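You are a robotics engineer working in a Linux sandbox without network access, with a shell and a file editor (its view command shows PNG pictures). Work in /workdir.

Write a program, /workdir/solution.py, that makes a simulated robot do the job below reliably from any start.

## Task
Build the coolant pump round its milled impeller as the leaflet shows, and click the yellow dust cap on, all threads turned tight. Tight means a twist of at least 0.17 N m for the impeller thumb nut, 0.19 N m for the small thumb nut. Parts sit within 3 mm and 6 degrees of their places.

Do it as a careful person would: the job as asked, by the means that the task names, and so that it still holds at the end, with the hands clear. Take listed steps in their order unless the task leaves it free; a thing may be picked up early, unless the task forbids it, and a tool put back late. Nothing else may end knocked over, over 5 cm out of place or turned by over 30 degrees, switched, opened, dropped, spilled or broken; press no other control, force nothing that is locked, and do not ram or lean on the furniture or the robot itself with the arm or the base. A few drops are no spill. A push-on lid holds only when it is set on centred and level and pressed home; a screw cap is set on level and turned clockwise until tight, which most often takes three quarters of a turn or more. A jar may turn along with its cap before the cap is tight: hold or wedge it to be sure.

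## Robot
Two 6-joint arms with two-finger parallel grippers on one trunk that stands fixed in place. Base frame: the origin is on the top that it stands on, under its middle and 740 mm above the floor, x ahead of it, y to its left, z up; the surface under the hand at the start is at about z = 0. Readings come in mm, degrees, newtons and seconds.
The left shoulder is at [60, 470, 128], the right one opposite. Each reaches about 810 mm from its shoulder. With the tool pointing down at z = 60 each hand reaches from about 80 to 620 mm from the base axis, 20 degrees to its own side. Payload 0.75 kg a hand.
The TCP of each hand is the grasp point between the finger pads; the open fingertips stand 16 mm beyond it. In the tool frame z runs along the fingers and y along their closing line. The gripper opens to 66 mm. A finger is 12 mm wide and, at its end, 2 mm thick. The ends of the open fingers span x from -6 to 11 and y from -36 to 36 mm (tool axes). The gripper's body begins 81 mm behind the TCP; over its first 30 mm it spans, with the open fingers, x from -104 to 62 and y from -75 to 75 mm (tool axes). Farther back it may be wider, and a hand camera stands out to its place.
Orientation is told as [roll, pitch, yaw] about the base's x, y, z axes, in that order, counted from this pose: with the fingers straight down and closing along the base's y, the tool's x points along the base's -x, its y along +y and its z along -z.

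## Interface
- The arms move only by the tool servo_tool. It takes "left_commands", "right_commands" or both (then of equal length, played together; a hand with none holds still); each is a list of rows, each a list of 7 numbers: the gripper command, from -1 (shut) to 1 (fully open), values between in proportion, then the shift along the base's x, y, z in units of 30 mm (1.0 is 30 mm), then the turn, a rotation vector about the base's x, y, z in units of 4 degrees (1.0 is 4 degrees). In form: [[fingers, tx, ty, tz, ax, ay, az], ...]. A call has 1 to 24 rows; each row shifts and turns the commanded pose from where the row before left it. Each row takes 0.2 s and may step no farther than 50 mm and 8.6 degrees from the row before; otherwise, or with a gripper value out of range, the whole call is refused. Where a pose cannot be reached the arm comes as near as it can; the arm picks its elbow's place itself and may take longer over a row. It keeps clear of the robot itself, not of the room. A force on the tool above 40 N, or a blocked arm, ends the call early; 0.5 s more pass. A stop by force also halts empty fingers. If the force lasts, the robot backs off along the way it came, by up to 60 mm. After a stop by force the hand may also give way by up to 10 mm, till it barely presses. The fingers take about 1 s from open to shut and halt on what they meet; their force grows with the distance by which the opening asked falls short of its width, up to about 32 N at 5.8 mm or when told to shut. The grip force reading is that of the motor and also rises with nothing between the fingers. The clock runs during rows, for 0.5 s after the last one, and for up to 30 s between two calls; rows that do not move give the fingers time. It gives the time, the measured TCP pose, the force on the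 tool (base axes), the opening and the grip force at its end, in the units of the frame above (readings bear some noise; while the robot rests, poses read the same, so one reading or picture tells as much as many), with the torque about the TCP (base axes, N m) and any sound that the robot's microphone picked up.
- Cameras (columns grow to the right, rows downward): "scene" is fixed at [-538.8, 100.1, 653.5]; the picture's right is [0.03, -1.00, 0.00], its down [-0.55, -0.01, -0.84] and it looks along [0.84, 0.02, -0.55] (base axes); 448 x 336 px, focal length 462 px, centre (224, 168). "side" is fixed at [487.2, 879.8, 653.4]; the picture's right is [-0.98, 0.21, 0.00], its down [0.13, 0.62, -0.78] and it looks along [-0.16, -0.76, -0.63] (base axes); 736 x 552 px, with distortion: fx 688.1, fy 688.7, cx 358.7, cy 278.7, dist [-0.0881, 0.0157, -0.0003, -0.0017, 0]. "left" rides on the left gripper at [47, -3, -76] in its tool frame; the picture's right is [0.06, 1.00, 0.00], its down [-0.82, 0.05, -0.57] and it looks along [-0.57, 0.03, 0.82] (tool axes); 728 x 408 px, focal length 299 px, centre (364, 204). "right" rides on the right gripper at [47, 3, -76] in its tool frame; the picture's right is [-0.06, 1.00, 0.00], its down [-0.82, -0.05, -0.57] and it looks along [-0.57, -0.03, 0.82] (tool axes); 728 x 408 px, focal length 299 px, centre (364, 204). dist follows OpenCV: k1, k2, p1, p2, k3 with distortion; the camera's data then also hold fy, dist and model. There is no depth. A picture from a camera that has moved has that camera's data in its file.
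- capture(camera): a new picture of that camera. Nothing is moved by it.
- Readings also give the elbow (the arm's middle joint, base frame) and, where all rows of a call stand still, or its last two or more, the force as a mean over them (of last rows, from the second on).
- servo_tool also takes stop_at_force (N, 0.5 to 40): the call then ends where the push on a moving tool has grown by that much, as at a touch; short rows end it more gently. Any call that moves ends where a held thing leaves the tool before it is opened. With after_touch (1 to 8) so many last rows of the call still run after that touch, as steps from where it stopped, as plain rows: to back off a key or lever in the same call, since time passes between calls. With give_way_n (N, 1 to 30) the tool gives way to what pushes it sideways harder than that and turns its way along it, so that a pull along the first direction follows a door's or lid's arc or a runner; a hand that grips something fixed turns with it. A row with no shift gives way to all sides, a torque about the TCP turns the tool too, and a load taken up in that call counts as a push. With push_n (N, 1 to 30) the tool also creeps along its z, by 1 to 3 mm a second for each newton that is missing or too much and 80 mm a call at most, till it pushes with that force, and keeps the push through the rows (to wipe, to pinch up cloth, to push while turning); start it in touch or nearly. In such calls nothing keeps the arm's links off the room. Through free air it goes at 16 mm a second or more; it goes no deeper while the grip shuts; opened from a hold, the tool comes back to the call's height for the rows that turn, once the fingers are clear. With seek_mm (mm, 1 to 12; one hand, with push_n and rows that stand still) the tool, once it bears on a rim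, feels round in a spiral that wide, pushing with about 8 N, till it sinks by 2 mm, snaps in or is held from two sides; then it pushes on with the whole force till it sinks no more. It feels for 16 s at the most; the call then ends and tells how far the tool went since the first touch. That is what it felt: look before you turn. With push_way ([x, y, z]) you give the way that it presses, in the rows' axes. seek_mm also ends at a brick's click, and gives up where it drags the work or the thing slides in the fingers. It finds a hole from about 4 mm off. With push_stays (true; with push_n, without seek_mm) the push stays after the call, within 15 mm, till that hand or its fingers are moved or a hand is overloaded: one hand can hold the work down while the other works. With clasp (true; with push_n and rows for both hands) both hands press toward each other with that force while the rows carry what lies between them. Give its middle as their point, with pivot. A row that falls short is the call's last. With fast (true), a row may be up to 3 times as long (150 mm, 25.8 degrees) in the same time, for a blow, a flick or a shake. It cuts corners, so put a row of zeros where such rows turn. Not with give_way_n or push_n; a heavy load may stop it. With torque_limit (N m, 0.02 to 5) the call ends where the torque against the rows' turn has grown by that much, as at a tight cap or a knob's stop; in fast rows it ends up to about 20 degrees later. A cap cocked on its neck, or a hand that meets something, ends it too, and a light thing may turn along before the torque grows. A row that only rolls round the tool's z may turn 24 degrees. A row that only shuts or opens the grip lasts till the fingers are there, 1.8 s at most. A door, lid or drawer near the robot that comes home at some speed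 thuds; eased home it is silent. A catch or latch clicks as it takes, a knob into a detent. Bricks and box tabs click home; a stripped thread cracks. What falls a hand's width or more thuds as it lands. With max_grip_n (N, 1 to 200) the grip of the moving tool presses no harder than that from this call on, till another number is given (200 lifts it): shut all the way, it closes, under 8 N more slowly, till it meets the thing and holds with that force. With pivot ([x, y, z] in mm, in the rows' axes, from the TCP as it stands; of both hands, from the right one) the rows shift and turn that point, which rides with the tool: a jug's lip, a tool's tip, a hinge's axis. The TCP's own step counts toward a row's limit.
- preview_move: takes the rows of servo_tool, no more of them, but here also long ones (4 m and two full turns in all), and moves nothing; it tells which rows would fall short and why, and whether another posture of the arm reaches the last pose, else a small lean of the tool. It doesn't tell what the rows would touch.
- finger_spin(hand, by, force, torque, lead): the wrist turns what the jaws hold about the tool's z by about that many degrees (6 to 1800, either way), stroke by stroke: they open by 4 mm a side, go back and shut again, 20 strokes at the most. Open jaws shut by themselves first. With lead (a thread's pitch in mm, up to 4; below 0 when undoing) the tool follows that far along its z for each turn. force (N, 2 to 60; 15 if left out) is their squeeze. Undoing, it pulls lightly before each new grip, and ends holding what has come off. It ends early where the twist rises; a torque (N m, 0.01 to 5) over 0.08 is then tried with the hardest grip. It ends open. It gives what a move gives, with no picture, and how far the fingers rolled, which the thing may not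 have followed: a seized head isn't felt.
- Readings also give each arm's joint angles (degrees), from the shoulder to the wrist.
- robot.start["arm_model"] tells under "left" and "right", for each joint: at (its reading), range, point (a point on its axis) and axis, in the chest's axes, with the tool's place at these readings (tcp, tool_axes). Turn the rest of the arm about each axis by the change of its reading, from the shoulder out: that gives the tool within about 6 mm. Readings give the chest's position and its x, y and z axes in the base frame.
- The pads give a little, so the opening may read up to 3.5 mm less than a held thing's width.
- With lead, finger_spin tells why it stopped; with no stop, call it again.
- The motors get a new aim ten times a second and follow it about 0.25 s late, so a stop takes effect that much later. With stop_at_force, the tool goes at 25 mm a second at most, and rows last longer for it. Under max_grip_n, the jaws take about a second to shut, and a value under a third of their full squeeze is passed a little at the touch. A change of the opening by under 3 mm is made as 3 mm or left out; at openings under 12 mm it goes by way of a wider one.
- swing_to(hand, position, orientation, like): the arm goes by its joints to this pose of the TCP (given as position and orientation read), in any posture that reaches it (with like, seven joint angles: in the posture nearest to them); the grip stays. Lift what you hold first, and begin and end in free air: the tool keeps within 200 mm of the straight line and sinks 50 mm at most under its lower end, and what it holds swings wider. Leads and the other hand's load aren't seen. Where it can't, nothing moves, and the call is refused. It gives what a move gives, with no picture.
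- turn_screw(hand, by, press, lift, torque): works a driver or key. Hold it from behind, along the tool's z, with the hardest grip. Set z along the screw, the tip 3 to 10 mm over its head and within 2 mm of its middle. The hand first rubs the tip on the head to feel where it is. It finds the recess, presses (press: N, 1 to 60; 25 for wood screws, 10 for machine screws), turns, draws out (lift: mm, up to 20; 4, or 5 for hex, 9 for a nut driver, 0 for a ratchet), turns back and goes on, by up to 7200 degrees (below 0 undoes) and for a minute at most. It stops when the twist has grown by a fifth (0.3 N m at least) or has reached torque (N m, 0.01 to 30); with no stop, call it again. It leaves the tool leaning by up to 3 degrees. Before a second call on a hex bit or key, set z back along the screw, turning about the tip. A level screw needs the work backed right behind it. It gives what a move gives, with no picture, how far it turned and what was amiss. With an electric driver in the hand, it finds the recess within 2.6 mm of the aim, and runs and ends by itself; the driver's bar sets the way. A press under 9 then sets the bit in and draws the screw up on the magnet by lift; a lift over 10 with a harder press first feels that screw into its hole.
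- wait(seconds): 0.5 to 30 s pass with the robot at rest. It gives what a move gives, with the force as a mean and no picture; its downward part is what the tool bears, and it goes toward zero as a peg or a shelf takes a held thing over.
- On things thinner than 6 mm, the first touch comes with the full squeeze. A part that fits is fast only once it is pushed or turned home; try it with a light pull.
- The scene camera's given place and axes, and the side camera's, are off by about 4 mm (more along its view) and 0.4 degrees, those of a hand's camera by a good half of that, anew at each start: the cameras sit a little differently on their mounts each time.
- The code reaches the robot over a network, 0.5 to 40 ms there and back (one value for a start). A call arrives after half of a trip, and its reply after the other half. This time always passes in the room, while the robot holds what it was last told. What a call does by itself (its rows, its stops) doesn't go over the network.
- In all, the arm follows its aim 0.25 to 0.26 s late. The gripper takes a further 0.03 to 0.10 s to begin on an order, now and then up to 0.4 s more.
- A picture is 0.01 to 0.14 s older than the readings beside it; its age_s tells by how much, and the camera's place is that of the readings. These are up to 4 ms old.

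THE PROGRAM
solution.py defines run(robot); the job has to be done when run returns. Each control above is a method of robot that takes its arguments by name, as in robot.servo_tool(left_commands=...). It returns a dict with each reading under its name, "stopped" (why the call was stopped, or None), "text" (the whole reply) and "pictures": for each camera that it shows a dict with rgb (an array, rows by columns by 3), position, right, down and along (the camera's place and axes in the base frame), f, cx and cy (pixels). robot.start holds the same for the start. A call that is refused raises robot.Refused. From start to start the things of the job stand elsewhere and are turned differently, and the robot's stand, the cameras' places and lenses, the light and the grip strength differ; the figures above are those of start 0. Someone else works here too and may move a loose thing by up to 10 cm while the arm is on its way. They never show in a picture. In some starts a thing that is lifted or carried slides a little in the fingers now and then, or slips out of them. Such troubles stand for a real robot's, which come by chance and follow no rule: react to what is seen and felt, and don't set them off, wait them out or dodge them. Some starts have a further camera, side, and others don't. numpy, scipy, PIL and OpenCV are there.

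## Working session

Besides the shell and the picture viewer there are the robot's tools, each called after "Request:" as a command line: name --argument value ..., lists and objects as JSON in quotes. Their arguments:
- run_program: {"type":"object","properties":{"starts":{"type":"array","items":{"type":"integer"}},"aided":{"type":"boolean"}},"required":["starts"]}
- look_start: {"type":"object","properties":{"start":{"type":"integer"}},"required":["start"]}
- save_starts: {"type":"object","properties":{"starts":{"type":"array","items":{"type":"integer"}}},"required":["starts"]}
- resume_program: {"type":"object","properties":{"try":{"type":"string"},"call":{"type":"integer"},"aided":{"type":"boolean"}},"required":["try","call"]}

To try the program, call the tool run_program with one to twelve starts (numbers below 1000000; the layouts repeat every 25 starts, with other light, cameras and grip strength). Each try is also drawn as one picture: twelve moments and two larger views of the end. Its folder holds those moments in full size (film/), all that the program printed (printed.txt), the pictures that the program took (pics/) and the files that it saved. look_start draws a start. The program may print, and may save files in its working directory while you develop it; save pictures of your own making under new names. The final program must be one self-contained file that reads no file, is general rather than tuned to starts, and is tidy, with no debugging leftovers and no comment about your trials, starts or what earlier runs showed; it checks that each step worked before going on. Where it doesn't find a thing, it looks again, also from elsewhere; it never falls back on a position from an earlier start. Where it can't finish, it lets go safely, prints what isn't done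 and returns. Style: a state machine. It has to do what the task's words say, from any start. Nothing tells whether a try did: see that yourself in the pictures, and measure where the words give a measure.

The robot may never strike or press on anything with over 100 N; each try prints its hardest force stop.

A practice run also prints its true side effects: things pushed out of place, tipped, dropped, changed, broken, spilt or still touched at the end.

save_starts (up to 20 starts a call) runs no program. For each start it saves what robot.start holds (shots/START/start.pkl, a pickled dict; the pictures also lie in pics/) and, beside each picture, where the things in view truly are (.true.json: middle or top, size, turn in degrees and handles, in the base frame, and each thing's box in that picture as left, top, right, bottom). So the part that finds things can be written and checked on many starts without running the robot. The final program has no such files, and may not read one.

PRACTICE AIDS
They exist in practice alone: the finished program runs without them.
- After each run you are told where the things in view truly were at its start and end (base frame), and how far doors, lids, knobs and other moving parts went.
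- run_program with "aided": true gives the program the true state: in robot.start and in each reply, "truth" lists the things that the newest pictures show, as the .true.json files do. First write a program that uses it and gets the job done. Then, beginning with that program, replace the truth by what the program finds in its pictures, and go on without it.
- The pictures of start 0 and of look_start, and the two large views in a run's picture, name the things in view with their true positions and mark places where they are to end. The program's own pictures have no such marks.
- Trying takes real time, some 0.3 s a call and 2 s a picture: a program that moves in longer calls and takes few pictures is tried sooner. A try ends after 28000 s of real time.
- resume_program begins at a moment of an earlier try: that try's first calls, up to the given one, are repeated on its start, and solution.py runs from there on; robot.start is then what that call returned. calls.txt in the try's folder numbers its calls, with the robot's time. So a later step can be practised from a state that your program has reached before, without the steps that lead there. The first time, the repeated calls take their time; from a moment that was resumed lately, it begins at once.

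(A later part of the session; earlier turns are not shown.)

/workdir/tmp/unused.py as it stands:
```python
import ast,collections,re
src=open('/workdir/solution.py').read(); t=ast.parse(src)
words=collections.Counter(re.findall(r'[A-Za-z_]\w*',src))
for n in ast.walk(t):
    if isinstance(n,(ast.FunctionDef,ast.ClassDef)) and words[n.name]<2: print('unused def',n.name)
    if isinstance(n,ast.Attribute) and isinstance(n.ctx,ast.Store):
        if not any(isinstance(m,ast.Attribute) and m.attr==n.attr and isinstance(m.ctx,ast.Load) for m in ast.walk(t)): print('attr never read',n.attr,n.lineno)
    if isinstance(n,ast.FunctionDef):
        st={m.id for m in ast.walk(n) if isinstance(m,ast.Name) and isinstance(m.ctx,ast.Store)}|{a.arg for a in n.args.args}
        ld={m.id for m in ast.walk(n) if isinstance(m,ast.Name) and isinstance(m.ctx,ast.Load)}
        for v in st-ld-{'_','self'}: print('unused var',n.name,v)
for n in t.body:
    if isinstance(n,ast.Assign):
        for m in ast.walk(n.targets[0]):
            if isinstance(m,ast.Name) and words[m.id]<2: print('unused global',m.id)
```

```bash
cd /workdir && cat src/i_job.py | head -300
```

```text
# ----------------------------------------------------------------------- job

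class GiveUp(Exception):
    """The job cannot be finished."""


class Job:
    """The state machine. Each state is a method that returns the next one."""

    TIGHT = 0.27        # N m

    def __init__(self, robot):
        self.robot, self.calibration = robot, Calibration()
        self.arms = [Arm(robot, hand, self.calibration) for hand in MOUNTS]
        self.room = Room(self.arms)
        self.planner, self.pedestal = Planner(self.arms, self.room), self.room.pedestal
        self.steps, self.tries, self.parked = list(STEPS), Counter(), []
        self.arm = self.thing = self.grasp = self.seat = self.last_place = None
        self.direct = False                 # whether the grasp serves for the seat
        self.turned, self.fast = 0.0, False  # how far a nut has been turned; whether it is tight, or the cap is home

    @property
    def step(self):
        return self.steps[0]

    def run(self, state=None):
        state = state or self.set_up
        try:
            while state:
                note_state(self, state)  #dbg
                try:
                    state = state()
                except (Trouble, ValueError, self.robot.Refused) as trouble:
                    print(f"Trouble: {trouble}")
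                    self.attempt("getting over trouble", 6)
                    state = self.recover
        except GiveUp as reason:
            print(f"Giving up: {reason}")
            self.stand_down()
        print("Not done: " + ", ".join(step.kind.name for step in self.steps) if self.steps else "The pump is built.")

    def attempt(self, what, limit):
        self.tries[what] += 1
        if self.tries[what] > limit:
            raise GiveUp(f"{what} has failed {limit} times")

    # Moving and looking

    def travel(self, arm, goal):
        """Goes to a pose or to angles, after parking the other arm."""
        for other in self.arms:
            if other is not arm:
                self.park(other)
        if arm in self.parked:
            self.parked.remove(arm)
            arm.adrift = True       # a stop of the other arm resets this one's aim too
        self.drive(arm, arm.angles_for(goal) if goal.ndim == 2 else goal)

    def drive(self, arm, angles):
        for _ in range(3):
            path = next(filter(arm.reaches, self.room.routes(arm, angles)), None)
            if path is None:
                raise NoWay(f"the {arm.hand} arm finds no way")
            if arm.follow(path):
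                return
            if arm.reply["stopped"]:
                arm.rise(arm.pose[2, 3] + 30)
        raise Trouble(f"the {arm.hand} arm does not get through")

    def park(self, arm):
        if arm not in self.parked:
            arm.opening = arm.opening if arm.load else arm.OPEN
            self.drive(arm, self.planner.parking(arm))
            self.parked.append(arm)

    def fixed_views(self):
        """New pictures of the fixed cameras, with both arms out of the way."""
        for arm in self.arms:
            self.park(arm)
        return [Picture(self.robot.capture(camera=name)["pictures"][name])
                for name in ("scene", "side") if name in self.robot.start["pictures"]]

    def look_round(self, hints):
        """A hand's picture of a piece of the table that has not been searched yet, if there is one."""
        arm, angles = self.planner.lookout(hints)
        if arm:
            self.travel(arm, angles)
            return arm.look()

    def see_pedestal(self, arm, picture, reach=0, least=0.33, if_hidden=False):
        """Improves the calibration by a picture of the pedestal. Tells whether it was seen about where expected."""
        shape, T = self.pedestal.kind.shape, inverse(picture.camera) @ self.calibration.pedestal()
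        screens = [(arm.load.kind.shape, inverse(arm.mount) @ arm.held)] if arm.load else []
        screens += [(self.step.kind.shape, T @ self.seat)] if not arm.load and self.seat is not None else []
        if reach < 20 and picture.visible_edges(shape, T, screens)[4].sum() < 18:
            note("  pedestal hidden")  #dbg
            return if_hidden
        if reach > 10:
            spread = (30, 30, 10, 5, 5, 8)
            fit = picture.search(shape, T, spread, reach, range(-6, 7, 3), screens)
            for _ in range(2):
                finer = picture.fit(shape, fit.T, spread, (10, 6, 4, 2.5, 1.5, 1.5), screens)
                fit = max(fit, finer, key=lambda f: f.worth)
        else:
            fit = picture.fit(shape, T, (5, 5, 5, 2, 2, 2), screens=screens)
            if reach:
                wider = picture.search(shape, T, (5, 5, 5, 2, 2, 2), reach, screens=screens)
                fit = max(fit, wider, key=lambda f: f.worth)
        seen = fit.share > least and fit.count > 15 and self.calibration.learn(arm, fit, 60)
        note(f"  pedestal {seen} share {fit.share:.2f} n {fit.count:.0f}", step_between(T, fit.T), level=0 if not seen else 1 if reach else 2)  #dbg
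        self.pedestal.T = self.calibration.pedestal()
        return seen

    def track_pedestal(self, arm, picture):
        """Like see_pedestal, for a pedestal that may have been pushed since it was last seen."""
        self.calibration.pedestal_nudged()
        if self.see_pedestal(arm, picture, 15):
            return True
        self.calibration.pedestal_anew(self.pedestal.T)
        return self.see_pedestal(arm, picture, 80, least=0.4)

    def see_load(self, arm, picture):
        """Finds how the load sits in the fingers."""
        fit = fit_in_hand(picture, arm.load, arm.held, arm.mount, self.room.hiding(picture))
        note(f"  load share {fit.share:.2f}", step_between(arm.held, arm.mount @ fit.T), "w", arm.width, level=1 if norm(step_between(arm.held, arm.mount @ fit.T)) < 3 and fit.share > 0.5 else 0)  #dbg
        arm.held, arm.load.likeness = arm.mount @ fit.T, max(fit.share, 0.75)

    def see_seated(self, picture):
        """Where a picture shows the step's part at its seat or above it, if it does."""
        kind, back = self.step.kind, inverse(picture.camera)
        seat, screens = self.pedestal.T @ self.seat, self.room.hiding(picture)
        spread = (1, 1, 1.5, 1.5, 1.5, 3 if kind.period else 0.1)
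        fits = [picture.fit(kind.shape, back @ seat @ pose(UP * height), spread, (4, 2.5, 1.5, 1.5), screens)
                for height in np.arange(0, self.step.entry + 3, 3)]
        fit = max(fits, key=lambda f: f.worth + 0.08 * (f is fits[0]))
        note(f" CHECK {kind.name} share {fit.share:.2f} n {fit.count:.0f}", step_between(back @ seat, fit.T), "seat", fits[0].share, "others", max(f.share for f in fits[2:]))  #dbg
        return picture.camera @ fit.T if fit.share > 0.45 else None

    def sink(self, arm, T, point, least=1.0):
        """Creeps till a point of the tool is as at pose T, going down by least at any rate."""
        way = arm.miss(T, point)
        way[2] = min(way[2], -least)
        if not arm.creep(way):
            raise Trouble("the hand was stopped on its way down")

    def over_seat(self, height):
        """The tool's pose with the load that high above its seat."""
        return self.calibration.pedestal() @ pose(UP * height) @ self.seat @ inverse(self.arm.held)

    def off_seat(self):
        """How far the load's foot lies from its seat."""
        return -self.arm.miss(self.over_seat(0), self.arm.held[:3, 3])

    def lower(self, way_left, slow_above, push):
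        """Creeps down, by short steps at either end, till the hand pushes that hard or something snaps.

        way_left tells how far the load has to go; it is steered sideways only above slow_above.
        """
        arm, limit = self.arm, np.clip(self.arm.push, 2, 6) + push      # the joints' friction reads as a push
        for _ in range(40):
            way = way_left()
            if arm.push > limit or way[2] > 4 or arm.snapped:
                break
            down = 3 if -way[2] > slow_above - 4 else np.clip(-way[2] - 3, 3, 6)
            whole = arm.creep(np.r_[way[:2] * (-way[2] > slow_above), -down])
            note("  lower", down, -way_left() @ rot_z(arm.angles[0]), arm.reply[arm.hand + "_ft_force"], level=1 if arm.push > limit else 2)  #dbg
            if not whole:
                break

    def take_hold(self):
        """Shuts the fingers on the chosen thing. Tells whether they hold something of its width."""
        arm, thing, kind = self.arm, self.thing, self.step.kind
        arm.grip(0, kind.squeeze)
        arm.snapped = False
        if abs(arm.width - thing.kind.width + 1) > 4:
            note("  wrong width", arm.width)  #dbg
            return False
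        self.room.forget(thing)
        self.room.pins_left, thing.in_holder = self.room.pins_left - thing.in_holder, False
        arm.load, arm.held, thing.likeness = thing, inverse(arm.pose) @ thing.T, 0.75
        arm.held[1, 3] -= carry(arm.held @ self.grasp, TIP)[1]
        arm.held, self.grasp, thing.kind = arm.held @ thing.kind.lie, inverse(thing.kind.lie) @ self.grasp, kind
        self.see_load(arm, arm.look())
        return True

    def let_go(self, opening):
        arm = self.arm
        arm.ease()
        arm.load = None
        arm.grip(opening)
        arm.rise(max(arm.pose[2, 3] + 40, 150 * (norm(arm.pose[:2, 3] - self.pedestal.T[:2, 3]) < 100)))

    # States

    def set_up(self):
        pictures = {name: Picture(data) for name, data in self.robot.start["pictures"].items()}
        for arm in self.arms:
            picture = pictures.pop(arm.hand, None)
            if picture is None or arm.width < arm.OPEN - 5:
                arm.grip(arm.OPEN)
                picture = arm.look()
            arm.find_mount(picture)
            arm.view = arm.mounted(picture)
        board = find_leaflet(list(pictures.values()))
        note("leaflet", board[:2, 3], bearing(board[:3, 0]))  #dbg
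        self.room.add_leaflet(board)
        return self.find_pedestal

    def find_pedestal(self):
        self.attempt("finding the pedestal", 5)
        self.pedestal.T, self.room.searched[:] = None, False
        pictures = self.fixed_views()
        while all(pictures):
            found = [thing for picture in pictures
                     for thing in sightings(picture, [self.pedestal.kind], self.room.fixtures)]
            if found:
                self.pedestal.T = max(found, key=lambda thing: thing.likeness).T
                self.calibration.pedestal_anew(self.pedestal.T)
                for picture in pictures:
                    self.room.observe(picture)
                return self.calibrate
            self.room.observe(pictures[0])
            pictures = [self.look_round([(np.array([250, 0]), 250, 1)])]
        return self.find_pedestal

    def calibrate(self):
        """Each arm looks at the pedestal from three sides; once it knows its errors, one side will do."""
        for arm in [arm for arm in self.arms if not arm.calibrated] or [self.arm]:
            good, wanted = 0, 1 if arm.calibrated else 3
            for angles in self.planner.pedestal_views(arm):
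                self.travel(arm, angles)
                picture = arm.look()
                good += self.see_pedestal(arm, picture, 15 if good else 60, least=0.4)
                if good == wanted:
                    break
            else:
                self.calibration.arm_anew(arm)
                return self.find_pedestal
            arm.calibrated = True
            self.room.observe(arm.mounted(picture))
            note("offsets", arm.hand, self.calibration.errors(arm)[0], self.calibration.state[36:])  #dbg
        return self.carry_on

    def carry_on(self):
        """Takes up the step where it was left."""
        if self.arm and self.arm.load:
            return self.align
        return self.find if self.seat is None else self.check

    def next_step(self):
        self.tries.clear()
        self.last_place, self.seat, self.turned, self.fast = None, None, 0.0, False
        return self.find if self.steps else self.finish

    def find(self):
        """Chooses the likeliest of the parts that the step may need."""
        things = [thing for thing in self.room.things if thing.kind.upright is self.step.kind]
        if not things:
            return self.search
        near = self.arm.pose[:2, 3] if self.arm and self.last_place is not None else np.zeros(2)
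        self.thing = max(things, key=lambda thing: thing.worth - norm(thing.T[:2, 3] - near) / 500)
        return self.approach

    def search(self):
        """Looks over the table, first with the fixed cameras, till the step's part is seen."""
        self.attempt(f"finding the {self.step.kind.name}", 6)
        room, kind = self.room, self.step.kind
        room.searched[:] = False
        hints = [(self.pedestal.T[:3, 3], 330, 1)]
        hints += [(place, 120, 4) for place in (self.last_place, room.lost.get(kind)) if place is not None]
        hints += [(thing.T[:3, 3], 40, 20) for thing in room.things
                  if thing.kind.colours == kind.colours and thing.scale < 0.7]
        pictures = self.fixed_views()
        while all(pictures):
            for picture in pictures:
                room.observe(picture)
            if any(thing.kind.upright is kind for thing in room.things):
                return self.find
            pictures = [self.look_round(hints)]
        room.mirages.clear()
        room.lose(kind, room.lost.get(kind))
        return self.search

    def approach(self):
        """Hovers by the part till a picture confirms it and the best grasp lies straight ahead."""
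        kind, hover = self.step.kind, None
        self.attempt(f"getting to the {kind.name}", 16)
        self.last_place = self.thing.T[:3, 3]
        for _ in range(4):
            plan = self.planner.plan(self.thing, self.step, self.arm if hover is not None else None)
            if plan is None:
                break
            arm, self.grasp, self.direct = plan
            note(f" plan {arm.hand} lean {np.degrees(np.arcsin(self.grasp[2, 0])):.0f} direct {self.direct}", arm.angles_for(self.thing.T @ self.grasp), self.thing.T[:3, 3], level=1 if hover is not None else 0)  #dbg
            T = self.thing.T @ self.grasp
            if hover is not None and arm is self.arm and norm(step_between(hover, T)) < 20:
                if arm.reaches(arm.angles_for(np.array([T @ pose(-30 * UP), T, *lift_off(T)]))):
                    return self.pick
                self.planner.banned.append((arm, T))
                continue
```

```bash
cd /workdir && cat src/i_job.py | sed -n 301,600p
```

```text
            self.arm, hover, arm.opening = arm, T, arm.OPEN
            try:
                self.travel(arm, self.planner.hover(arm, self.thing, T))
            except NoWay:
                self.planner.banned.append((arm, T))
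                return self.approach
            seen = [thing for thing in self.room.observe(arm.look())
                    if thing.kind.upright is kind and thing.likeness > thing.kind.least_share]
            if not seen:
                self.planner.banned.append((arm, T))
                break
            if self.thing not in seen and self.thing in self.room.things:
                self.room.dismiss(self.thing)
            self.thing = min(seen, key=lambda thing: norm(thing.T[:3, 3] - self.thing.T[:3, 3]))
        else:
            return self.approach
        self.room.dismiss(self.thing)
        return self.find

    def pick(self):
        arm, thing, kind = self.arm, self.thing, self.thing.kind
        self.attempt(f"gripping the {kind.name}", 10)
        tip, deep = tip_for(kind), kind.deep

        def short_of_grasp(distance):
            return thing.T @ self.grasp @ pose(-distance * UP)

        arm.opening = opening_for(kind)
        arm.glide(short_of_grasp(deep + 32))
        arm.glide(short_of_grasp(deep + 22))
        self.sink(arm, short_of_grasp(deep + 10), tip)
        picture = arm.look()
        start = inverse(picture.camera) @ thing.T
        spread = (2, 2, 0.5, 2, 2, 0.1) if kind is PIN else (5, 5, 1.5, 0.4, 0.4, 5 if kind.period else 0.1)
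        fit = picture.search(kind.shape, start, spread, 6, screens=self.room.hiding(picture))
        note(f"  spot share {fit.share:.2f}", step_between(start, fit.T), level=1)  #dbg
        if fit.share < kind.least_share:
            self.planner.banned.append((arm, short_of_grasp(0)))
            return self.approach
        thing.T = picture.camera @ fit.T if kind is PIN else level(picture.camera @ fit.T)
        for distance in (deep + 3, deep / 2 + 1, 2.5, 0.3):
            self.sink(arm, short_of_grasp(distance), tip, 0.3)
        note("  at grasp", step_between(short_of_grasp(0), arm.pose), level=1)  #dbg
        if norm(arm.miss(short_of_grasp(0), tip)) > 3.5 or not self.take_hold():
            arm.grip(opening_for(kind))
            arm.glide(short_of_grasp(deep + 30))
            return self.approach
        for T in lift_off(arm.pose):
            arm.glide(T, 8)
        self.see_load(arm, arm.look())
        return self.align if self.direct else self.set_down

    def set_down(self):
        """Puts the load on a free piece of the table, to take it anew from there."""
        arm = self.arm
        self.attempt(f"moving the {self.step.kind.name}", 7)
        thing, place = arm.load, self.planner.resting_place(arm, self.step)
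        if place is None:
            raise GiveUp("there is no free place on the table")
        self.seat = None
        self.travel(arm, pose(UP * 50) @ place @ inverse(arm.held))
        self.see_load(arm, arm.look())
        arm.glide(pose(UP * 22) @ place @ inverse(arm.held))
        self.lower(lambda: -UP * carry(arm.pose @ arm.held, thing.kind.rim)[:, 2].min(), 50, 6)
        T = arm.pose @ arm.held
        note("  set down at", T[:3, 3], "tilt", tilt_of(T), "lean", tilt_of(arm.pose @ pose(axes=DOWN)), arm.angles, arm.push)  #dbg
        middle = carry(T, UP * thing.kind.height / 2)
        thing.T = pose(middle * [1, 1, 0], level(T)[:3, :3] if thing.kind.period else None)
        self.let_go(arm.width + 18)
        self.room.things.append(thing)
        self.thing = thing
        return self.approach

    def align(self):
        """Brings the load just over what guides it, watching the pedestal on the way down."""
        arm, step = self.arm, self.step
        self.attempt(f"lining up the {step.kind.name}", 10)
        costs = self.planner.seat_costs(arm, step, inverse(arm.held)[None], elbow=35)[0]
        if costs.min() > NEVER / 2 or step.pitch and abs(arm.held[2, 2]) < np.cos(np.radians(4)):
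            return self.set_down
        self.seat = step.seats[costs.argmin()]
        high = max(step.entry + 40, STUD_TOP + 20 - self.seat[2, 3])
        self.travel(arm, self.planner.overview(arm, self.over_seat(high)))
        picture = arm.look()
        self.see_load(arm, picture)
        if not self.track_pedestal(arm, picture):
            return self.find_pedestal
        if norm(self.off_seat()[:2]) > 12:
            self.travel(arm, self.over_seat(high))
        arm.glide(self.over_seat(step.entry + 28))
        arm.glide(self.over_seat(step.entry + 20))
        for height in (14, 9, 5, 2):
            self.sink(arm, self.over_seat(step.entry + height), arm.held[:3, 3])
            if height < 10:
                picture = arm.look()
                if height == 5:
                    self.see_load(arm, picture)
                if not self.see_pedestal(arm, picture, 8 * (height == 9), if_hidden=True):
                    return self.back_off
            note("  off", height, (self.off_seat() - UP * (step.entry + height)) @ rot_z(arm.angles[0]), rotvec((arm.pose @ inverse(self.over_seat(0)))[:3, :3]), level=1 if height == 2 else 2)  #dbg
        near_enough = 1.15 + 0.1 * self.tries[f"lining up the {step.kind.name}"]
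        return self.insert if norm(self.off_seat()[:2]) < near_enough else self.back_off

    def back_off(self):
        self.arm.rise(self.over_seat(self.step.entry + 38)[2, 3], 6)
        return self.align

    def insert(self):
        """Lowers the load to where it rests; if it catches on a rim, the hand feels round for the way in."""
        arm, step = self.arm, self.step
        slack = min(3.2, (step.entry - step.rest) / 2 + 0.3)
        for last in (False, True):
            self.lower(lambda: -self.off_seat() + UP * step.rest, step.entry - step.rest, step.push)
            aside = norm(self.off_seat()[:2])
            if self.off_seat()[2] < step.rest + slack and aside < 5:
                self.fast = arm.snapped
                return self.screw if step.pitch else self.press if step.kind is CAP and not self.fast else self.release
            if last or step.kind is PIN and aside > 1.8:
                return self.back_off
            arm.seek(step.push + 4)
            note("  sought", self.off_seat(), arm.reply[arm.hand + "_ft_force"], [l[:300] for l in arm.reply["text"].splitlines() if not l.startswith(("left_", "right_", "time", "chest"))])  #dbg

    def screw(self):
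        """Turns a nut down, stroke by stroke and slowly toward the end, till it is tight."""
        arm, step, kind = self.arm, self.step, self.step.kind
        arm.load, thread = None, 360 * step.rest / step.pitch
        arm.ease(0.5)
        for _ in range(40):
            start, easy = arm.angles[5], thread - 60 - self.turned
            by, pace = (easy, 23) if easy > 5 else (100, 5)
            free = arm.twist(max(min(by, 150 - start), 0), pace, torque_limit=0.12)
            self.turned += arm.angles[5] - start
            note(f"  stroke {self.turned:.0f} tip", carry(inverse(self.pedestal.T @ self.seat) @ arm.pose, tip_for(kind)), f"j6 {arm.angles[5]:.0f} w {arm.width} Tq {arm.torque:.2f}", arm.reply[arm.hand + "_ft_force"], arm.slack, level=1)  #dbg
            if abs(arm.width - kind.width + 1) > 4:
                raise Trouble(f"the fingers have lost the {kind.name}")
            if (not free or arm.torque > 0.12) and self.tighten():
                self.fast = True
                return self.release
            strayed = norm(carry(inverse(self.pedestal.T @ self.seat) @ arm.pose, tip_for(kind))[:2]) > 4
            if not free or strayed or arm.angles[5] > 140:
                self.regrip(max(step.rest * (1 - self.turned / thread), 0))
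        raise GiveUp(f"the {kind.name} does not get tight")

    def regrip(self, height):
        """Winds the open hand back and takes a nut that stands that high above its seat, upright and on its axis."""
        arm, kind = self.arm, self.step.kind
        arm.ease()
        arm.grip(kind.width + 9)
        arm.twist(-150 - arm.angles[5])
        place = carry(self.pedestal.T @ self.seat, UP * (height + kind.grip_z))
        T = pose(place, righting(-arm.pose[:3, 2]) @ arm.pose[:3, :3]) @ pose(-tip_for(kind))
        for aside, above, lean in ((1.8, 2.5, 1.5), (3, 4, 3), (3.5, 4.5, 3), (4.5, 6, 4)):
            way = arm.miss(T, tip_for(kind))
            if norm(way[:2]) < aside and abs(way[2]) < above and norm(step_between(arm.pose, T)[3:]) < lean:
                arm.ease(0.3)
                return arm.grip(0)
            arm.glide(T)
            note("  recentre", way, arm.miss(T, tip_for(kind)), level=1)  #dbg
        raise Trouble(f"the hand has strayed from the {kind.name}")

    def tighten(self):
        """Turns on in small steps while the twist grows. Tells whether it has reached its mark."""
        arm, last = self.arm, 0.0
        for count in range(16):
            if arm.angles[5] > 165:
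                break
            arm.twist(2.5)
            twist, last = (arm.torque + last) / 2, arm.torque
            note(f"  tighten j6 {arm.angles[5]:.1f} Tq {arm.torque:.3f}", level=1)  #dbg
            if twist > self.TIGHT or count == 15 and twist > 0.21:
                return True
            if count > 3 and twist < 0.07:
                break
        return False

    def press(self):
        """Lets the cap go and pushes it home with the shut fingertips."""
        arm, kind = self.arm, self.step.kind
        note("  cap rests", self.off_seat())  #dbg
        top = carry(self.pedestal.T @ self.seat, UP * kind.height)
        self.let_go(let_go_at(kind))
        if not arm.snapped:
            arm.grip(0)
            arm.glide(shifted(arm.pose, top + 18 * UP - carry(arm.pose, TIP)))
            self.lower(lambda: top - carry(arm.pose, TIP), 6, 29)
        self.fast = arm.snapped or carry(arm.pose, TIP)[2] < top[2] + 2.3
        return self.release

    def release(self):
        self.let_go(let_go_at(self.step.kind))
        return self.check

    def check(self):
        """Looks, from elsewhere too if need be, whether the part sits on its seat."""
        arm, step, kind = self.arm, self.step, self.step.kind
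        tracked = False
        for angles in [None, *self.planner.pedestal_views(arm)[:3]]:
            if angles is not None:
                arm.opening = arm.OPEN
                self.travel(arm, angles)
            picture = arm.look()
            tracked = self.track_pedestal(arm, picture)
            T = self.see_seated(picture) if tracked else None
            if T is not None:
                break
        else:
            if not tracked:
                return self.find_pedestal
            self.room.lose(kind, self.pedestal.T[:3, 3])
            self.seat, self.fast = None, False
            return self.find
        note_truth(self)  #dbg
        if T[2, 3] > self.seat[2, 3] + 3.5 or (step.pitch or kind is CAP) and not self.fast:
            self.thing.T = T
            return self.retake
        whole = self.pedestal.kind
        whole.shape = whole.shape.joined(kind.shape, bearing(self.seat[:3, 0]), self.seat[2, 3], self.seat[:2, 3], 0.5)
        self.steps.pop(0)
        return self.next_step

    def retake(self):
        """Grips a part anew that is on the pedestal but not home."""
        arm, kind = self.arm, self.step.kind
        self.attempt(f"seating the {kind.name}", 4)
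        T, deep = self.thing.T @ self.grasp, kind.deep
        arm.opening, self.fast = let_go_at(kind) + 2, False
        self.travel(arm, shifted(T, UP * max(deep + 35, 150 - T[2, 3])))
        self.see_pedestal(arm, arm.look(), 15)
        arm.glide(shifted(T, UP * (deep + 20)))
        for height in (deep + 10, deep + 3, deep / 2 + 1, 2.5, 0.3):
            self.sink(arm, shifted(T, UP * height), tip_for(kind), 0.3)
        return self.insert if self.take_hold() else self.release

    def recover(self):
        """Gets the hand into free air after trouble, and starts the step over."""
        for arm in self.arms:
            if arm.load and arm.width < 0.4 * arm.load.kind.width:
                self.room.lose(arm.load.kind, arm.pose[:3, 3])
                arm.load = None
                if norm(arm.pose[:2, 3] - self.pedestal.T[:2, 3]) > 110:
                    self.seat = None
            if arm not in self.parked:
                if not arm.load:
                    arm.grip(max(arm.opening, arm.width + 8))
                arm.rise(max(arm.pose[2, 3] + 20, 150))
        if self.pedestal.T is None or not all(arm.calibrated for arm in self.arms):
            return self.find_pedestal
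        return self.carry_on

    def finish(self):
        for arm in self.arms:
            self.park(arm)

    def stand_down(self):
        """Puts down what is held and clears the hands, as far as that can be done."""
        self.tries.clear()
        for action in [self.set_down] * bool(self.arm and self.arm.load) + [self.recover, self.finish]:
            with contextlib.suppress(Trouble, GiveUp, ValueError, self.robot.Refused):
                action()


def run(robot):
    Job(robot).run()
```

```bash
cd /workdir && awk 'length>120' solution.py; python3 tmp/unused.py; grep -n "note\|truth\|open(" solution.py; md5sum solution.py; tar czf bak/v9.tgz src dev
```

```text
df8ee916b5bb93a00abc5227df344385  solution.py
```

Request:
run_program --starts '[712,713,714,715,716,717,718,719,720,721,722,723]'

```text
start 712: the program ran to its end; ended at 1009 s after 849 calls; force stops 0; side effects: none; picture: runs/041_start712/film.png
truly, at the start (base frame, mm): shaft seal middle [192.0, 142.0, 5.0], turned -43.0 degrees; bronze spacer middle [282.0, 366.0, 5.0], turned -131.0 degrees; milled impeller middle [364.0, 246.0, 16.0], turned 52.0 degrees; dowel pin middle [66.0, -93.0, 24.0], turned -99.0 degrees; dowel pin middle [57.0, -142.0, 24.0], turned -99.0 degrees; pump casing middle [445.0, 149.0, 20.0], turned -136.0 degrees; inlet cover middle [196.0, -224.0, 19.0], turned 138.0 degrees; impeller thumb nut middle [437.0, -40.0, 11.0], turned 180.0 degrees; dust cap middle [-41.0, -214.0, 7.0], turned 156.0 degrees; small thumb nut middle [301.0, -120.0, 8.0], turned -28.0 degrees; small thumb nut middle [101.0, 194.0, 8.0], turned 61.0 degrees; small thumb nut middle [238.0, -113.0, 8.0], turned -147.0 degrees; pump pedestal middle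 [276.0, 49.0, 51.0], turned -135.0 degrees; leaflet middle [547.0, -203.0, 133.0], turned -138.0 degrees; dowel holder middle [61.0, -117.0, 10.0], turned -99.0 degrees
truly, at the end (base frame, mm): shaft seal middle [276.0, 49.0, 44.0], turned -14.0 degrees; bronze spacer middle [276.0, 49.0, 53.0], turned -162.0 degrees; milled impeller middle [276.0, 49.0, 73.0], turned 44.0 degrees; dowel pin middle [326.0, 63.0, 46.0], turned -75.0 degrees; dowel pin middle [239.0, 86.0, 46.0], turned -121.0 degrees; pump casing middle [275.0, 48.0, 60.0], turned -135.0 degrees; inlet cover middle [279.0, 61.0, 99.0], turned -15.0 degrees; impeller thumb nut middle [276.0, 49.0, 99.0], turned -88.0 degrees; dust cap middle [276.0, 49.0, 116.0], turned 117.0 degrees; small thumb nut middle [225.0, 36.0, 96.0], turned 90.0 degrees; small thumb nut middle [313.0, 12.0, 96.0], turned 143.0 degrees; small thumb nut middle [289.0, 101.0, 96.0], turned 16.0 degrees; dowel holder middle [61.0, -117.0, 10.0], turned -100.0 degrees; pump pedestal middle [276.0, 49.0, 51.0], turned -135.0 degrees; leaflet middle [547.0, -203.0, 133.0], turned -138.0 degrees
The pump is built.

start 713: the program ran to its end; ended at 1048 s after 892 calls; force stops 0; side effects: none; picture: runs/041_start713/film.png
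truly, at the start (base frame, mm): shaft seal middle [493.0, 287.0, 5.0], turned -128.0 degrees; bronze spacer middle [389.0, 346.0, 5.0], turned -116.0 degrees; milled impeller middle [321.0, 223.0, 16.0], turned 173.0 degrees; dowel pin middle [30.0, -149.0, 24.0], turned -151.0 degrees; dowel pin middle [-14.0, -173.0, 24.0], turned -151.0 degrees; pump casing middle [457.0, 127.0, 20.0], turned 50.0 degrees; inlet cover middle [232.0, -125.0, 19.0], turned -134.0 degrees; impeller thumb nut middle [596.0, 247.0, 11.0], turned 56.0 degrees; dust cap middle [59.0, -233.0, 7.0], turned 107.0 degrees; small thumb nut middle [184.0, -267.0, 8.0], turned -55.0 degrees; small thumb nut middle [355.0, -55.0, 8.0], turned -173.0 degrees; small thumb nut middle [101.0, 9.0, 8.0], turned -46.0 degrees; pump pedestal middle [276.0, 50.0, 51.0], turned -135.0 degrees; leaflet middle [551.0, -169.0, 133.0], turned -143.0 degrees; dowel holder middle [8.0, -161.0, 10.0], turned -151.0 degrees
truly, at the end (base frame, mm): shaft seal middle [275.0, 50.0, 44.0], turned -169.0 degrees; bronze spacer middle [276.0, 50.0, 53.0], turned -163.0 degrees; milled impeller middle [276.0, 50.0, 73.0], turned 164.0 degrees; dowel pin middle [326.0, 63.0, 46.0], turned -119.0 degrees; dowel pin middle [239.0, 86.0, 46.0], turned 180.0 degrees; pump casing middle [274.0, 47.0, 60.0], turned -135.0 degrees; inlet cover middle [284.0, 41.0, 99.0], turned -135.0 degrees; impeller thumb nut middle [276.0, 50.0, 99.0], turned 45.0 degrees; dust cap middle [275.0, 49.0, 115.0], turned 91.0 degrees; small thumb nut middle [225.0, 36.0, 96.0], turned 64.0 degrees; small thumb nut middle [289.0, 101.0, 96.0], turned -47.0 degrees; small thumb nut middle [313.0, 12.0, 96.0], turned -19.0 degrees;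 dowel holder middle [9.0, -162.0, 10.0], turned -152.0 degrees; pump pedestal middle [276.0, 50.0, 51.0], turned -135.0 degrees; leaflet middle [551.0, -169.0, 133.0], turned -143.0 degrees
Trouble: the impeller has slipped out of the fingers
The pump is built.

start 714: the program ran to its end; ended at 993 s after 805 calls; force stops 0; side effects: none; picture: runs/041_start714/film.png
truly, at the start (base frame, mm): bronze spacer middle [107.0, 183.0, 5.0], turned 159.0 degrees; milled impeller middle [330.0, 192.0, 16.0], turned 78.0 degrees; dowel pin middle [6.0, -196.0, 24.0], turned -100.0 degrees; dowel pin middle [-2.0, -245.0, 24.0], turned -100.0 degrees; pump casing middle [436.0, 80.0, 20.0], turned -7.0 degrees; inlet cover middle [181.0, -280.0, 19.0], turned 166.0 degrees; impeller thumb nut middle [332.0, -151.0, 11.0], turned -36.0 degrees; dust cap middle [59.0, -332.0, 7.0], turned 148.0 degrees; small thumb nut middle [236.0, 247.0, 8.0], turned 94.0 degrees; small thumb nut middle [-89.0, -153.0, 8.0], turned -49.0 degrees; small thumb nut middle [-106.0, -360.0, 8.0], turned 151.0 degrees; pump pedestal middle [205.0, -21.0, 51.0], turned -135.0 degrees; leaflet middle [573.0, -198.0, 133.0], turned -135.0 degrees; dowel holder middle [2.0, -220.0, 10.0], turned -100.0 degrees
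truly, at the end (base frame, mm): pump casing middle [205.0, -23.0, 60.0], turned -135.0 degrees; inlet cover middle [193.0, -25.0, 99.0], turned 105.0 degrees; impeller thumb nut middle [205.0, -21.0, 99.0], turned 48.0 degrees; dust cap middle [205.0, -22.0, 116.0], turned 130.0 degrees; small thumb nut middle [219.0, 30.0, 96.0], turned 90.0 degrees; small thumb nut middle [154.0, -35.0, 96.0], turned -46.0 degrees; small thumb nut middle [243.0, -59.0, 96.0], turned -5.0 degrees; dowel holder middle [3.0, -221.0, 10.0], turned -100.0 degrees; pump pedestal middle [205.0, -21.0, 51.0], turned -135.0 degrees; leaflet middle [573.0, -198.0, 133.0], turned -135.0 degrees
The pump is built.

start 715: the program ran to its end; ended at 1009 s after 832 calls; force stops 0; side effects: none; picture: runs/041_start715/film.png
truly, at the start (base frame, mm): shaft seal middle [330.0, 329.0, 5.0], turned 24.0 degrees; bronze spacer middle [35.0, 118.0, 5.0], turned -125.0 degrees; milled impeller middle [205.0, 263.0, 16.0], turned -40.0 degrees; pump casing middle [462.0, 273.0, 20.0], turned -17.0 degrees; inlet cover middle [155.0, -1.0, 19.0], turned -153.0 degrees; impeller thumb nut middle [134.0, 320.0, 11.0], turned -13.0 degrees; dust cap middle [333.0, -61.0, 7.0], turned -78.0 degrees; small thumb nut middle [407.0, -50.0, 8.0], turned 107.0 degrees; small thumb nut middle [115.0, 131.0, 8.0], turned -177.0 degrees; small thumb nut middle [409.0, -317.0, 8.0], turned -90.0 degrees; pump pedestal middle [310.0, 80.0, 51.0], turned -90.0 degrees; dowel holder middle [262.0, -258.0, 10.0], turned -95.0 degrees; leaflet middle [665.0, 138.0, 133.0], turned -88.0 degrees
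truly, at the end (base frame, mm): shaft seal middle [310.0, 81.0, 44.0], turned -6.0 degrees; bronze spacer middle [309.0, 80.0, 53.0], turned -111.0 degrees; milled impeller middle [310.0, 80.0, 73.0], turned -30.0 degrees; pump casing middle [310.0, 79.0, 60.0], turned -90.0 degrees; inlet cover middle [322.0, 81.0, 99.0], turned -90.0 degrees; impeller thumb nut middle [310.0, 80.0, 99.0], turned 79.0 degrees; dust cap middle [309.0, 80.0, 115.0], turned -65.0 degrees; small thumb nut middle [283.0, 126.0, 96.0], turned -167.0 degrees; small thumb nut middle [363.0, 80.0, 96.0], turned -106.0 degrees; small thumb nut middle [283.0, 35.0, 96.0], turned 55.0 degrees; dowel holder middle [262.0, -258.0, 10.0], turned -95.0 degrees; pump pedestal middle [310.0, 80.0, 51.0], turned -90.0 degrees
The pump is built.

start 716: the program ran to its end; ended at 955 s after 810 calls; force stops 0; side effects: none; picture: runs/041_start716/film.png
truly, at the start (base frame, mm): shaft seal middle [194.0, 32.0, 5.0], turned -166.0 degrees; bronze spacer middle [185.0, 268.0, 5.0], turned 89.0 degrees; milled impeller middle [82.0, 170.0, 16.0], turned 0.0 degrees; dowel pin middle [219.0, -254.0, 24.0], turned -59.0 degrees; dowel pin middle [245.0, -296.0, 24.0], turned -59.0 degrees; pump casing middle [427.0, 337.0, 20.0], turned 101.0 degrees; inlet cover middle [247.0, -102.0, 19.0], turned 75.0 degrees; impeller thumb nut middle [514.0, 439.0, 11.0], turned -42.0 degrees; dust cap middle [381.0, -266.0, 7.0], turned 5.0 degrees; small thumb nut middle [125.0, 52.0, 8.0], turned 178.0 degrees; small thumb nut middle [483.0, 166.0, 8.0], turned 108.0 degrees; small thumb nut middle [411.0, -66.0, 8.0], turned 89.0 degrees; pump pedestal middle [310.0, 80.0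, 51.0], turned -90.0 degrees; dowel holder middle [232.0, -275.0, 10.0], turned -59.0 degrees; leaflet middle [691.0, 93.0, 133.0], turned -90.0 degrees
truly, at the end (base frame, mm): shaft seal middle [310.0, 80.0, 44.0], turned 164.0 degrees; bronze spacer middle [310.0, 80.0, 53.0], turned 88.0 degrees; milled impeller middle [310.0, 80.0, 73.0], turned 27.0 degrees; dowel pin middle [336.0, 125.0, 46.0], turned -60.0 degrees; dowel pin middle [258.0, 80.0, 46.0], turned -45.0 degrees; pump casing middle [311.0, 78.0, 60.0], turned -90.0 degrees; inlet cover middle [304.0, 69.0, 99.0], turned 150.0 degrees; impeller thumb nut middle [310.0, 80.0, 99.0], turned -57.0 degrees; dust cap middle [310.0, 79.0, 115.0], turned 43.0 degrees; small thumb nut middle [363.0, 80.0, 96.0], turned -107.0 degrees; small thumb nut middle [284.0, 34.0, 96.0], turned 103.0 degrees; small thumb nut middle [284.0, 126.0, 96.0], turned 176.0 degrees; dowel holder middle [232.0, -275.0, 10.0], turned -59.0 degrees; pump pedestal middle [310.0, 80.0, 51.0], turned -90.0 degrees
The pump is built.

start 717: the program ran to its end; ended at 1096 s after 893 calls; force stops 0; side effects: none; picture: runs/041_start717/film.png
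truly, at the start (base frame, mm): shaft seal middle [182.0, 194.0, 5.0], turned -40.0 degrees; bronze spacer middle [268.0, 282.0, 5.0], turned 159.0 degrees; milled impeller middle [573.0, 370.0, 16.0], turned 24.0 degrees; dowel pin middle [164.0, -136.0, 24.0], turned -151.0 degrees; dowel pin middle [120.0, -161.0, 24.0], turned -151.0 degrees; pump casing middle [161.0, 321.0, 20.0], turned 31.0 degrees; inlet cover middle [268.0, -81.0, 19.0], turned -43.0 degrees; impeller thumb nut middle [518.0, 96.0, 11.0], turned 70.0 degrees; dust cap middle [158.0, 16.0, 7.0], turned -131.0 degrees; small thumb nut middle [58.0, -110.0, 8.0], turned -148.0 degrees; small thumb nut middle [-66.0, -62.0, 8.0], turned -110.0 degrees; small thumb nut middle [40.0, -183.0, 8.0], turned -6.0 degrees; leaflet middle [478.0, -179.0, 133.0], turned -141.0 degrees; pump pedestal middle [276.0, 120.0, 51.0], turned -135.0 degrees; dowel holder middle [142.0, -148.0, 10.0], turned -151.0 degrees
truly, at the end (base frame, mm): shaft seal middle [276.0, 120.0, 45.0], turned -72.0 degrees; bronze spacer middle [276.0, 120.0, 53.0], turned 144.0 degrees; milled impeller middle [276.0, 120.0, 73.0], turned -16.0 degrees; dowel pin middle [326.0, 134.0, 46.0], turned -135.0 degrees; dowel pin middle [239.0, 157.0, 46.0], turned -120.0 degrees; pump casing middle [275.0, 118.0, 60.0], turned -135.0 degrees; inlet cover middle [280.0, 132.0, 99.0], turned -15.0 degrees; impeller thumb nut middle [276.0, 120.0, 99.0], turned 103.0 degrees; dust cap middle [277.0, 120.0, 115.0], turned -116.0 degrees; small thumb nut middle [313.0, 83.0, 96.0], turned -122.0 degrees; small thumb nut middle [225.0, 107.0, 96.0], turned -154.0 degrees; small thumb nut middle [289.0, 171.0, 96.0], turned 141.0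 degrees; dowel holder middle [143.0, -149.0, 10.0], turned -151.0 degrees; pump pedestal middle [276.0, 120.0, 51.0], turned -135.0 degrees; leaflet middle [478.0, -179.0, 133.0], turned -141.0 degrees
The pump is built.

start 718: the program ran to its end; ended at 933 s after 788 calls; force stops 0; side effects: none; picture: runs/041_start718/film.png
truly, at the start (base frame, mm): shaft seal middle [363.0, 42.0, 5.0], turned 71.0 degrees; bronze spacer middle [226.0, 304.0, 5.0], turned -177.0 degrees; milled impeller middle [487.0, 365.0, 16.0], turned -42.0 degrees; dowel pin middle [26.0, -88.0, 24.0], turned -128.0 degrees; dowel pin middle [-5.0, -127.0, 24.0], turned -128.0 degrees; pump casing middle [401.0, 501.0, 20.0], turned 69.0 degrees; inlet cover middle [212.0, -52.0, 19.0], turned 61.0 degrees; impeller thumb nut middle [409.0, 218.0, 11.0], turned 31.0 degrees; dust cap middle [152.0, 56.0, 7.0], turned -122.0 degrees; small thumb nut middle [247.0, 240.0, 8.0], turned -71.0 degrees; small thumb nut middle [-104.0, 57.0, 8.0], turned -118.0 degrees; small thumb nut middle [16.0, -183.0, 8.0], turned 167.0 degrees; leaflet middle [475.0, -148.0, 133.0], turned -139.0 degrees; pump pedestal middle [276.0, 120.0, 51.0], turned -135.0 degrees; dowel holder middle [10.0, -107.0, 10.0], turned -128.0 degrees
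truly, at the end (base frame, mm): shaft seal middle [276.0, 120.0, 44.0], turned 85.0 degrees; bronze spacer middle [276.0, 120.0, 53.0], turned 166.0 degrees; milled impeller middle [276.0, 120.0, 73.0], turned -76.0 degrees; dowel pin middle [326.0, 134.0, 46.0], turned -105.0 degrees; dowel pin middle [239.0, 157.0, 46.0], turned -75.0 degrees; pump casing middle [275.0, 118.0, 60.0], turned -135.0 degrees; inlet cover middle [278.0, 132.0, 99.0], turned -15.0 degrees; impeller thumb nut middle [276.0, 120.0, 99.0], turned 61.0 degrees; dust cap middle [275.0, 120.0, 115.0], turned -76.0 degrees; small thumb nut middle [225.0, 107.0, 96.0], turned -73.0 degrees; small thumb nut middle [289.0, 171.0, 96.0], turned 127.0 degrees; small thumb nut middle [313.0, 83.0, 96.0], turned 166.0 degrees; pump pedestal middle [276.0, 120.0, 51.0], turned -135.0 degrees; leaflet middle [475.0, -148.0, 133.0], turned -139.0 degrees; dowel holder middle [9.0, -110.0, 10.0], turned -129.0 degrees
The pump is built.

start 719: the program ran to its end; ended at 955 s after 837 calls; force stops 0; side effects: none; picture: runs/041_start719/film.png
truly, at the start (base frame, mm): shaft seal middle [301.0, -84.0, 5.0], turned 119.0 degrees; bronze spacer middle [113.0, 102.0, 5.0], turned 10.0 degrees; milled impeller middle [382.0, 285.0, 16.0], turned -46.0 degrees; dowel pin middle [23.0, -163.0, 24.0], turned -114.0 degrees; dowel pin middle [3.0, -208.0, 24.0], turned -114.0 degrees; pump casing middle [459.0, 153.0, 20.0], turned -157.0 degrees; inlet cover middle [154.0, -79.0, 19.0], turned 137.0 degrees; impeller thumb nut middle [590.0, 217.0, 11.0], turned 62.0 degrees; dust cap middle [241.0, -196.0, 7.0], turned -142.0 degrees; small thumb nut middle [141.0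, 239.0, 8.0], turned -159.0 degrees; small thumb nut middle [278.0, 197.0, 8.0], turned -112.0 degrees; small thumb nut middle [59.0, -101.0, 8.0], turned -129.0 degrees; pump pedestal middle [276.0, 50.0, 51.0], turned -135.0 degrees; leaflet middle [570.0, -103.0, 133.0], turned -138.0 degrees; dowel holder middle [13.0, -186.0, 10.0], turned -114.0 degrees
truly, at the end (base frame, mm): shaft seal middle [276.0, 49.0, 44.0], turned 104.0 degrees; bronze spacer middle [276.0, 49.0, 53.0], turned 25.0 degrees; milled impeller middle [276.0, 49.0, 73.0], turned -76.0 degrees; dowel pin middle [239.0, 87.0, 46.0], turned -136.0 degrees; pump casing middle [275.0, 48.0, 60.0], turned -135.0 degrees; inlet cover middle [263.0, 46.0, 99.0], turned 105.0 degrees; impeller thumb nut middle [276.0, 50.0, 99.0], turned 80.0 degrees; dust cap middle [275.0, 49.0, 115.0], turned -127.0 degrees; small thumb nut middle [290.0, 101.0, 96.0], turned -37.0 degrees; small thumb nut middle [225.0, 36.0, 96.0], turned -86.0 degrees; small thumb nut middle [313.0, 12.0, 96.0], turned -68.0 degrees; dowel holder middle [14.0, -185.0, 10.0], turned -116.0 degrees; pump pedestal middle [276.0, 50.0, 51.0], turned -135.0 degrees
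The pump is built.

start 720: the program ran to its end; ended at 947 s after 784 calls; force stops 0; side effects: none; picture: runs/041_start720/film.png
truly, at the start (base frame, mm): shaft seal middle [345.0, 263.0, 5.0], turned -22.0 degrees; bronze spacer middle [426.0, 332.0, 5.0], turned 124.0 degrees; milled impeller middle [505.0, 384.0, 16.0], turned -128.0 degrees; dowel pin middle [55.0, -98.0, 24.0], turned -114.0 degrees; dowel pin middle [35.0, -144.0, 24.0], turned -114.0 degrees; pump casing middle [522.0, 191.0, 20.0], turned 68.0 degrees; inlet cover middle [195.0, -28.0, 19.0], turned -53.0 degrees; impeller thumb nut middle [364.0, 8.0, 11.0], turned 16.0 degrees; dust cap middle [112.0, -242.0, 7.0], turned 147.0 degrees; small thumb nut middle [279.0, 273.0, 8.0], turned -18.0 degrees; small thumb nut middle [124.0, 179.0, 8.0], turned -115.0 degrees; small thumb nut middle [155.0, -182.0, 8.0], turned -22.0 degrees; pump pedestal middle [276.0, 120.0, 51.0], turned -135.0 degrees; leaflet middle [434.0, -174.0, 133.0], turned -146.0 degrees
truly, at the end (base frame, mm): shaft seal middle [276.0, 121.0, 44.0], turned -53.0 degrees; bronze spacer middle [276.0, 120.0, 53.0], turned 94.0 degrees; milled impeller middle [276.0, 121.0, 73.0], turned -137.0 degrees; dowel pin middle [326.0, 134.0, 46.0], turned -76.0 degrees; dowel pin middle [239.0, 157.0, 46.0], turned -87.0 degrees; pump casing middle [274.0, 119.0, 60.0], turned -135.0 degrees; inlet cover middle [279.0, 132.0, 99.0], turned -15.0 degrees; impeller thumb nut middle [276.0, 120.0, 99.0], turned 61.0 degrees; dust cap middle [275.0, 121.0, 115.0], turned -120.0 degrees; small thumb nut middle [224.0, 107.0, 96.0], turned 7.0 degrees; small thumb nut middle [289.0,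 172.0, 96.0], turned 17.0 degrees; small thumb nut middle [313.0, 83.0, 96.0], turned -13.0 degrees; dowel holder middle [46.0, -119.0, 10.0], turned -113.0 degrees; pump pedestal middle [276.0, 120.0, 51.0], turned -135.0 degrees
The pump is built.

start 721: the program ran to its end; ended at 948 s after 781 calls; force stops 0; side effects: none; picture: runs/041_start721/film.png
truly, at the start (base frame, mm): shaft seal middle [124.0, 95.0, 5.0], turned 131.0 degrees; bronze spacer middle [337.0, 386.0, 5.0], turned -168.0 degrees; milled impeller middle [389.0, 191.0, 16.0], turned 135.0 degrees; dowel pin middle [83.0, -280.0, 24.0], turned -139.0 degrees; dowel pin middle [45.0, -313.0, 24.0], turned -139.0 degrees; pump casing middle [477.0, 35.0, 20.0], turned -136.0 degrees; inlet cover middle [181.0, -189.0, 19.0], turned -46.0 degrees; impeller thumb nut middle [464.0, 232.0, 11.0], turned 74.0 degrees; dust cap middle [-144.0, -142.0, 7.0], turned -178.0 degrees; small thumb nut middle [102.0, -27.0, 8.0], turned -52.0 degrees; small thumb nut middle [285.0, 161.0, 8.0], turned -107.0 degrees; small thumb nut middle [-49.0, -347.0, 8.0], turned 123.0 degrees; leaflet middle [559.0, -198.0, 133.0], turned -138.0 degrees; dowel holder middle [64.0, -297.0, 10.0], turned -139.0 degrees; pump pedestal middle [240.0, 14.0, 51.0], turned -135.0 degrees
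truly, at the end (base frame, mm): shaft seal middle [240.0, 14.0, 45.0], turned 129.0 degrees; bronze spacer middle [241.0, 14.0, 53.0], turned 130.0 degrees; milled impeller middle [241.0, 14.0, 73.0], turned 163.0 degrees; dowel pin middle [291.0, 27.0, 46.0], turned -165.0 degrees; dowel pin middle [204.0, 51.0, 46.0], turned 75.0 degrees; pump casing middle [240.0, 12.0, 60.0], turned -135.0 degrees; inlet cover middle [249.0, 5.0, 99.0], turned -135.0 degrees; impeller thumb nut middle [240.0, 14.0, 99.0], turned 62.0 degrees; dust cap middle [240.0, 13.0, 115.0], turned 137.0 degrees; small thumb nut middle [278.0, -24.0, 96.0], turned -54.0 degrees; small thumb nut middle [254.0, 65.0, 96.0], turned -66.0 degrees; small thumb nut middle [189.0, 0.0, 96.0], turned -179.0 degrees; dowel holder middle [65.0, -299.0, 10.0], turned -140.0 degrees; pump pedestal middle [240.0, 14.0, 51.0], turned -135.0 degrees; leaflet middle [559.0, -198.0, 133.0], turned -138.0 degrees
The pump is built.

start 722: the program ran to its end; ended at 981 s after 831 calls; force stops 0; side effects: none; picture: runs/041_start722/film.png
truly, at the start (base frame, mm): shaft seal middle [528.0, 224.0, 5.0], turned 67.0 degrees; bronze spacer middle [457.0, 290.0, 5.0], turned 132.0 degrees; milled impeller middle [241.0, 311.0, 16.0], turned 175.0 degrees; dowel pin middle [92.0, -88.0, 24.0], turned -153.0 degrees; dowel pin middle [48.0, -111.0, 24.0], turned -153.0 degrees; pump casing middle [392.0, 188.0, 20.0], turned -107.0 degrees; inlet cover middle [227.0, -233.0, 19.0], turned -110.0 degrees; impeller thumb nut middle [373.0, 392.0, 11.0], turned -38.0 degrees; dust cap middle [67.0, -281.0, 7.0], turned -172.0 degrees; small thumb nut middle [233.0, 165.0,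 8.0], turned -51.0 degrees; small thumb nut middle [289.0, -95.0, 8.0], turned -124.0 degrees; small thumb nut middle [-96.0, -89.0, 8.0], turned -93.0 degrees; pump pedestal middle [276.0, 49.0, 51.0], turned -135.0 degrees; leaflet middle [563.0, -190.0, 133.0], turned -136.0 degrees; dowel holder middle [70.0, -99.0, 10.0], turned -153.0 degrees
truly, at the end (base frame, mm): shaft seal middle [276.0, 49.0, 45.0], turned 25.0 degrees; bronze spacer middle [276.0, 50.0, 53.0], turned 86.0 degrees; milled impeller middle [276.0, 49.0, 73.0], turned 163.0 degrees; dowel pin middle [239.0, 86.0, 46.0], turned -135.0 degrees; dowel pin middle [326.0, 63.0, 46.0], turned -134.0 degrees; pump casing middle [275.0, 48.0, 60.0], turned -135.0 degrees; inlet cover middle [264.0, 46.0, 99.0], turned 105.0 degrees; impeller thumb nut middle [276.0, 50.0, 99.0], turned -47.0 degrees; dust cap middle [276.0, 49.0, 115.0], turned -48.0 degrees; small thumb nut middle [290.0, 101.0, 96.0], turned -71.0 degrees; small thumb nut middle [225.0, 36.0, 96.0], turned 11.0 degrees; small thumb nut middle [313.0, 12.0, 96.0], turned 9.0 degrees; dowel holder middle [70.0, -99.0, 10.0], turned -153.0 degrees; pump pedestal middle [276.0, 50.0, 51.0], turned -135.0 degrees; leaflet middle [563.0, -190.0, 133.0], turned -136.0 degrees
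Trouble: the hand has strayed from the impeller thumb nut
The pump is built.

start 723: the program ran to its end; ended at 1013 s after 807 calls; force stops 0; side effects: none; picture: runs/041_start723/film.png
truly, at the start (base frame, mm): shaft seal middle [446.0, 422.0, 5.0], turned -175.0 degrees; bronze spacer middle [320.0, 403.0, 5.0], turned 109.0 degrees; milled impeller middle [158.0, 352.0, 16.0], turned -5.0 degrees; dowel pin middle [225.0, -245.0, 24.0], turned -75.0 degrees; dowel pin middle [239.0, -294.0, 24.0], turned -75.0 degrees; pump casing middle [434.0, 262.0, 20.0], turned -130.0 degrees; inlet cover middle [287.0, -88.0, 19.0], turned 110.0 degrees; impeller thumb nut middle [199.0, 211.0, 11.0], turned 8.0 degrees; dust cap middle [459.0, -45.0, 7.0], turned 6.0 degrees; small thumb nut middle [187.0, -15.0, 8.0], turned -100.0 degrees; small thumb nut middle [291.0, 212.0, 8.0], turned 172.0 degrees; small thumb nut middle [383.0, -246.0, 8.0], turned 2.0 degrees; pump pedestal middle [310.0, 80.0, 51.0], turned -90.0 degrees; dowel holder middle [232.0, -269.0, 10.0], turned -75.0 degrees; leaflet middle [690.0, 71.0, 133.0], turned -90.0 degrees
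truly, at the end (base frame, mm): shaft seal middle [310.0, 80.0, 44.0], turned 134.0 degrees; bronze spacer middle [310.0, 80.0, 53.0], turned 64.0 degrees; milled impeller middle [310.0, 80.0, 73.0], turned 29.0 degrees; dowel pin middle [258.0, 80.0, 46.0], turned -60.0 degrees; pump casing middle [311.0, 79.0, 60.0], turned -90.0 degrees; inlet cover middle [304.0, 69.0, 99.0], turned 150.0 degrees; impeller thumb nut middle [310.0, 80.0, 99.0], turned 62.0 degrees; dust cap middle [310.0, 79.0, 115.0], turned 21.0 degrees; small thumb nut middle [363.0, 80.0, 96.0], turned -39.0 degrees; small thumb nut middle [283.0, 126.0, 96.0], turned 155.0 degrees; small thumb nut middle [283.0, 34.0, 96.0], turned 105.0 degrees; dowel holder middle [232.0, -270.0, 10.0], turned -76.0 degrees; pump pedestal middle [310.0, 80.0, 51.0], turned -90.0 degrees
The pump is built.
```

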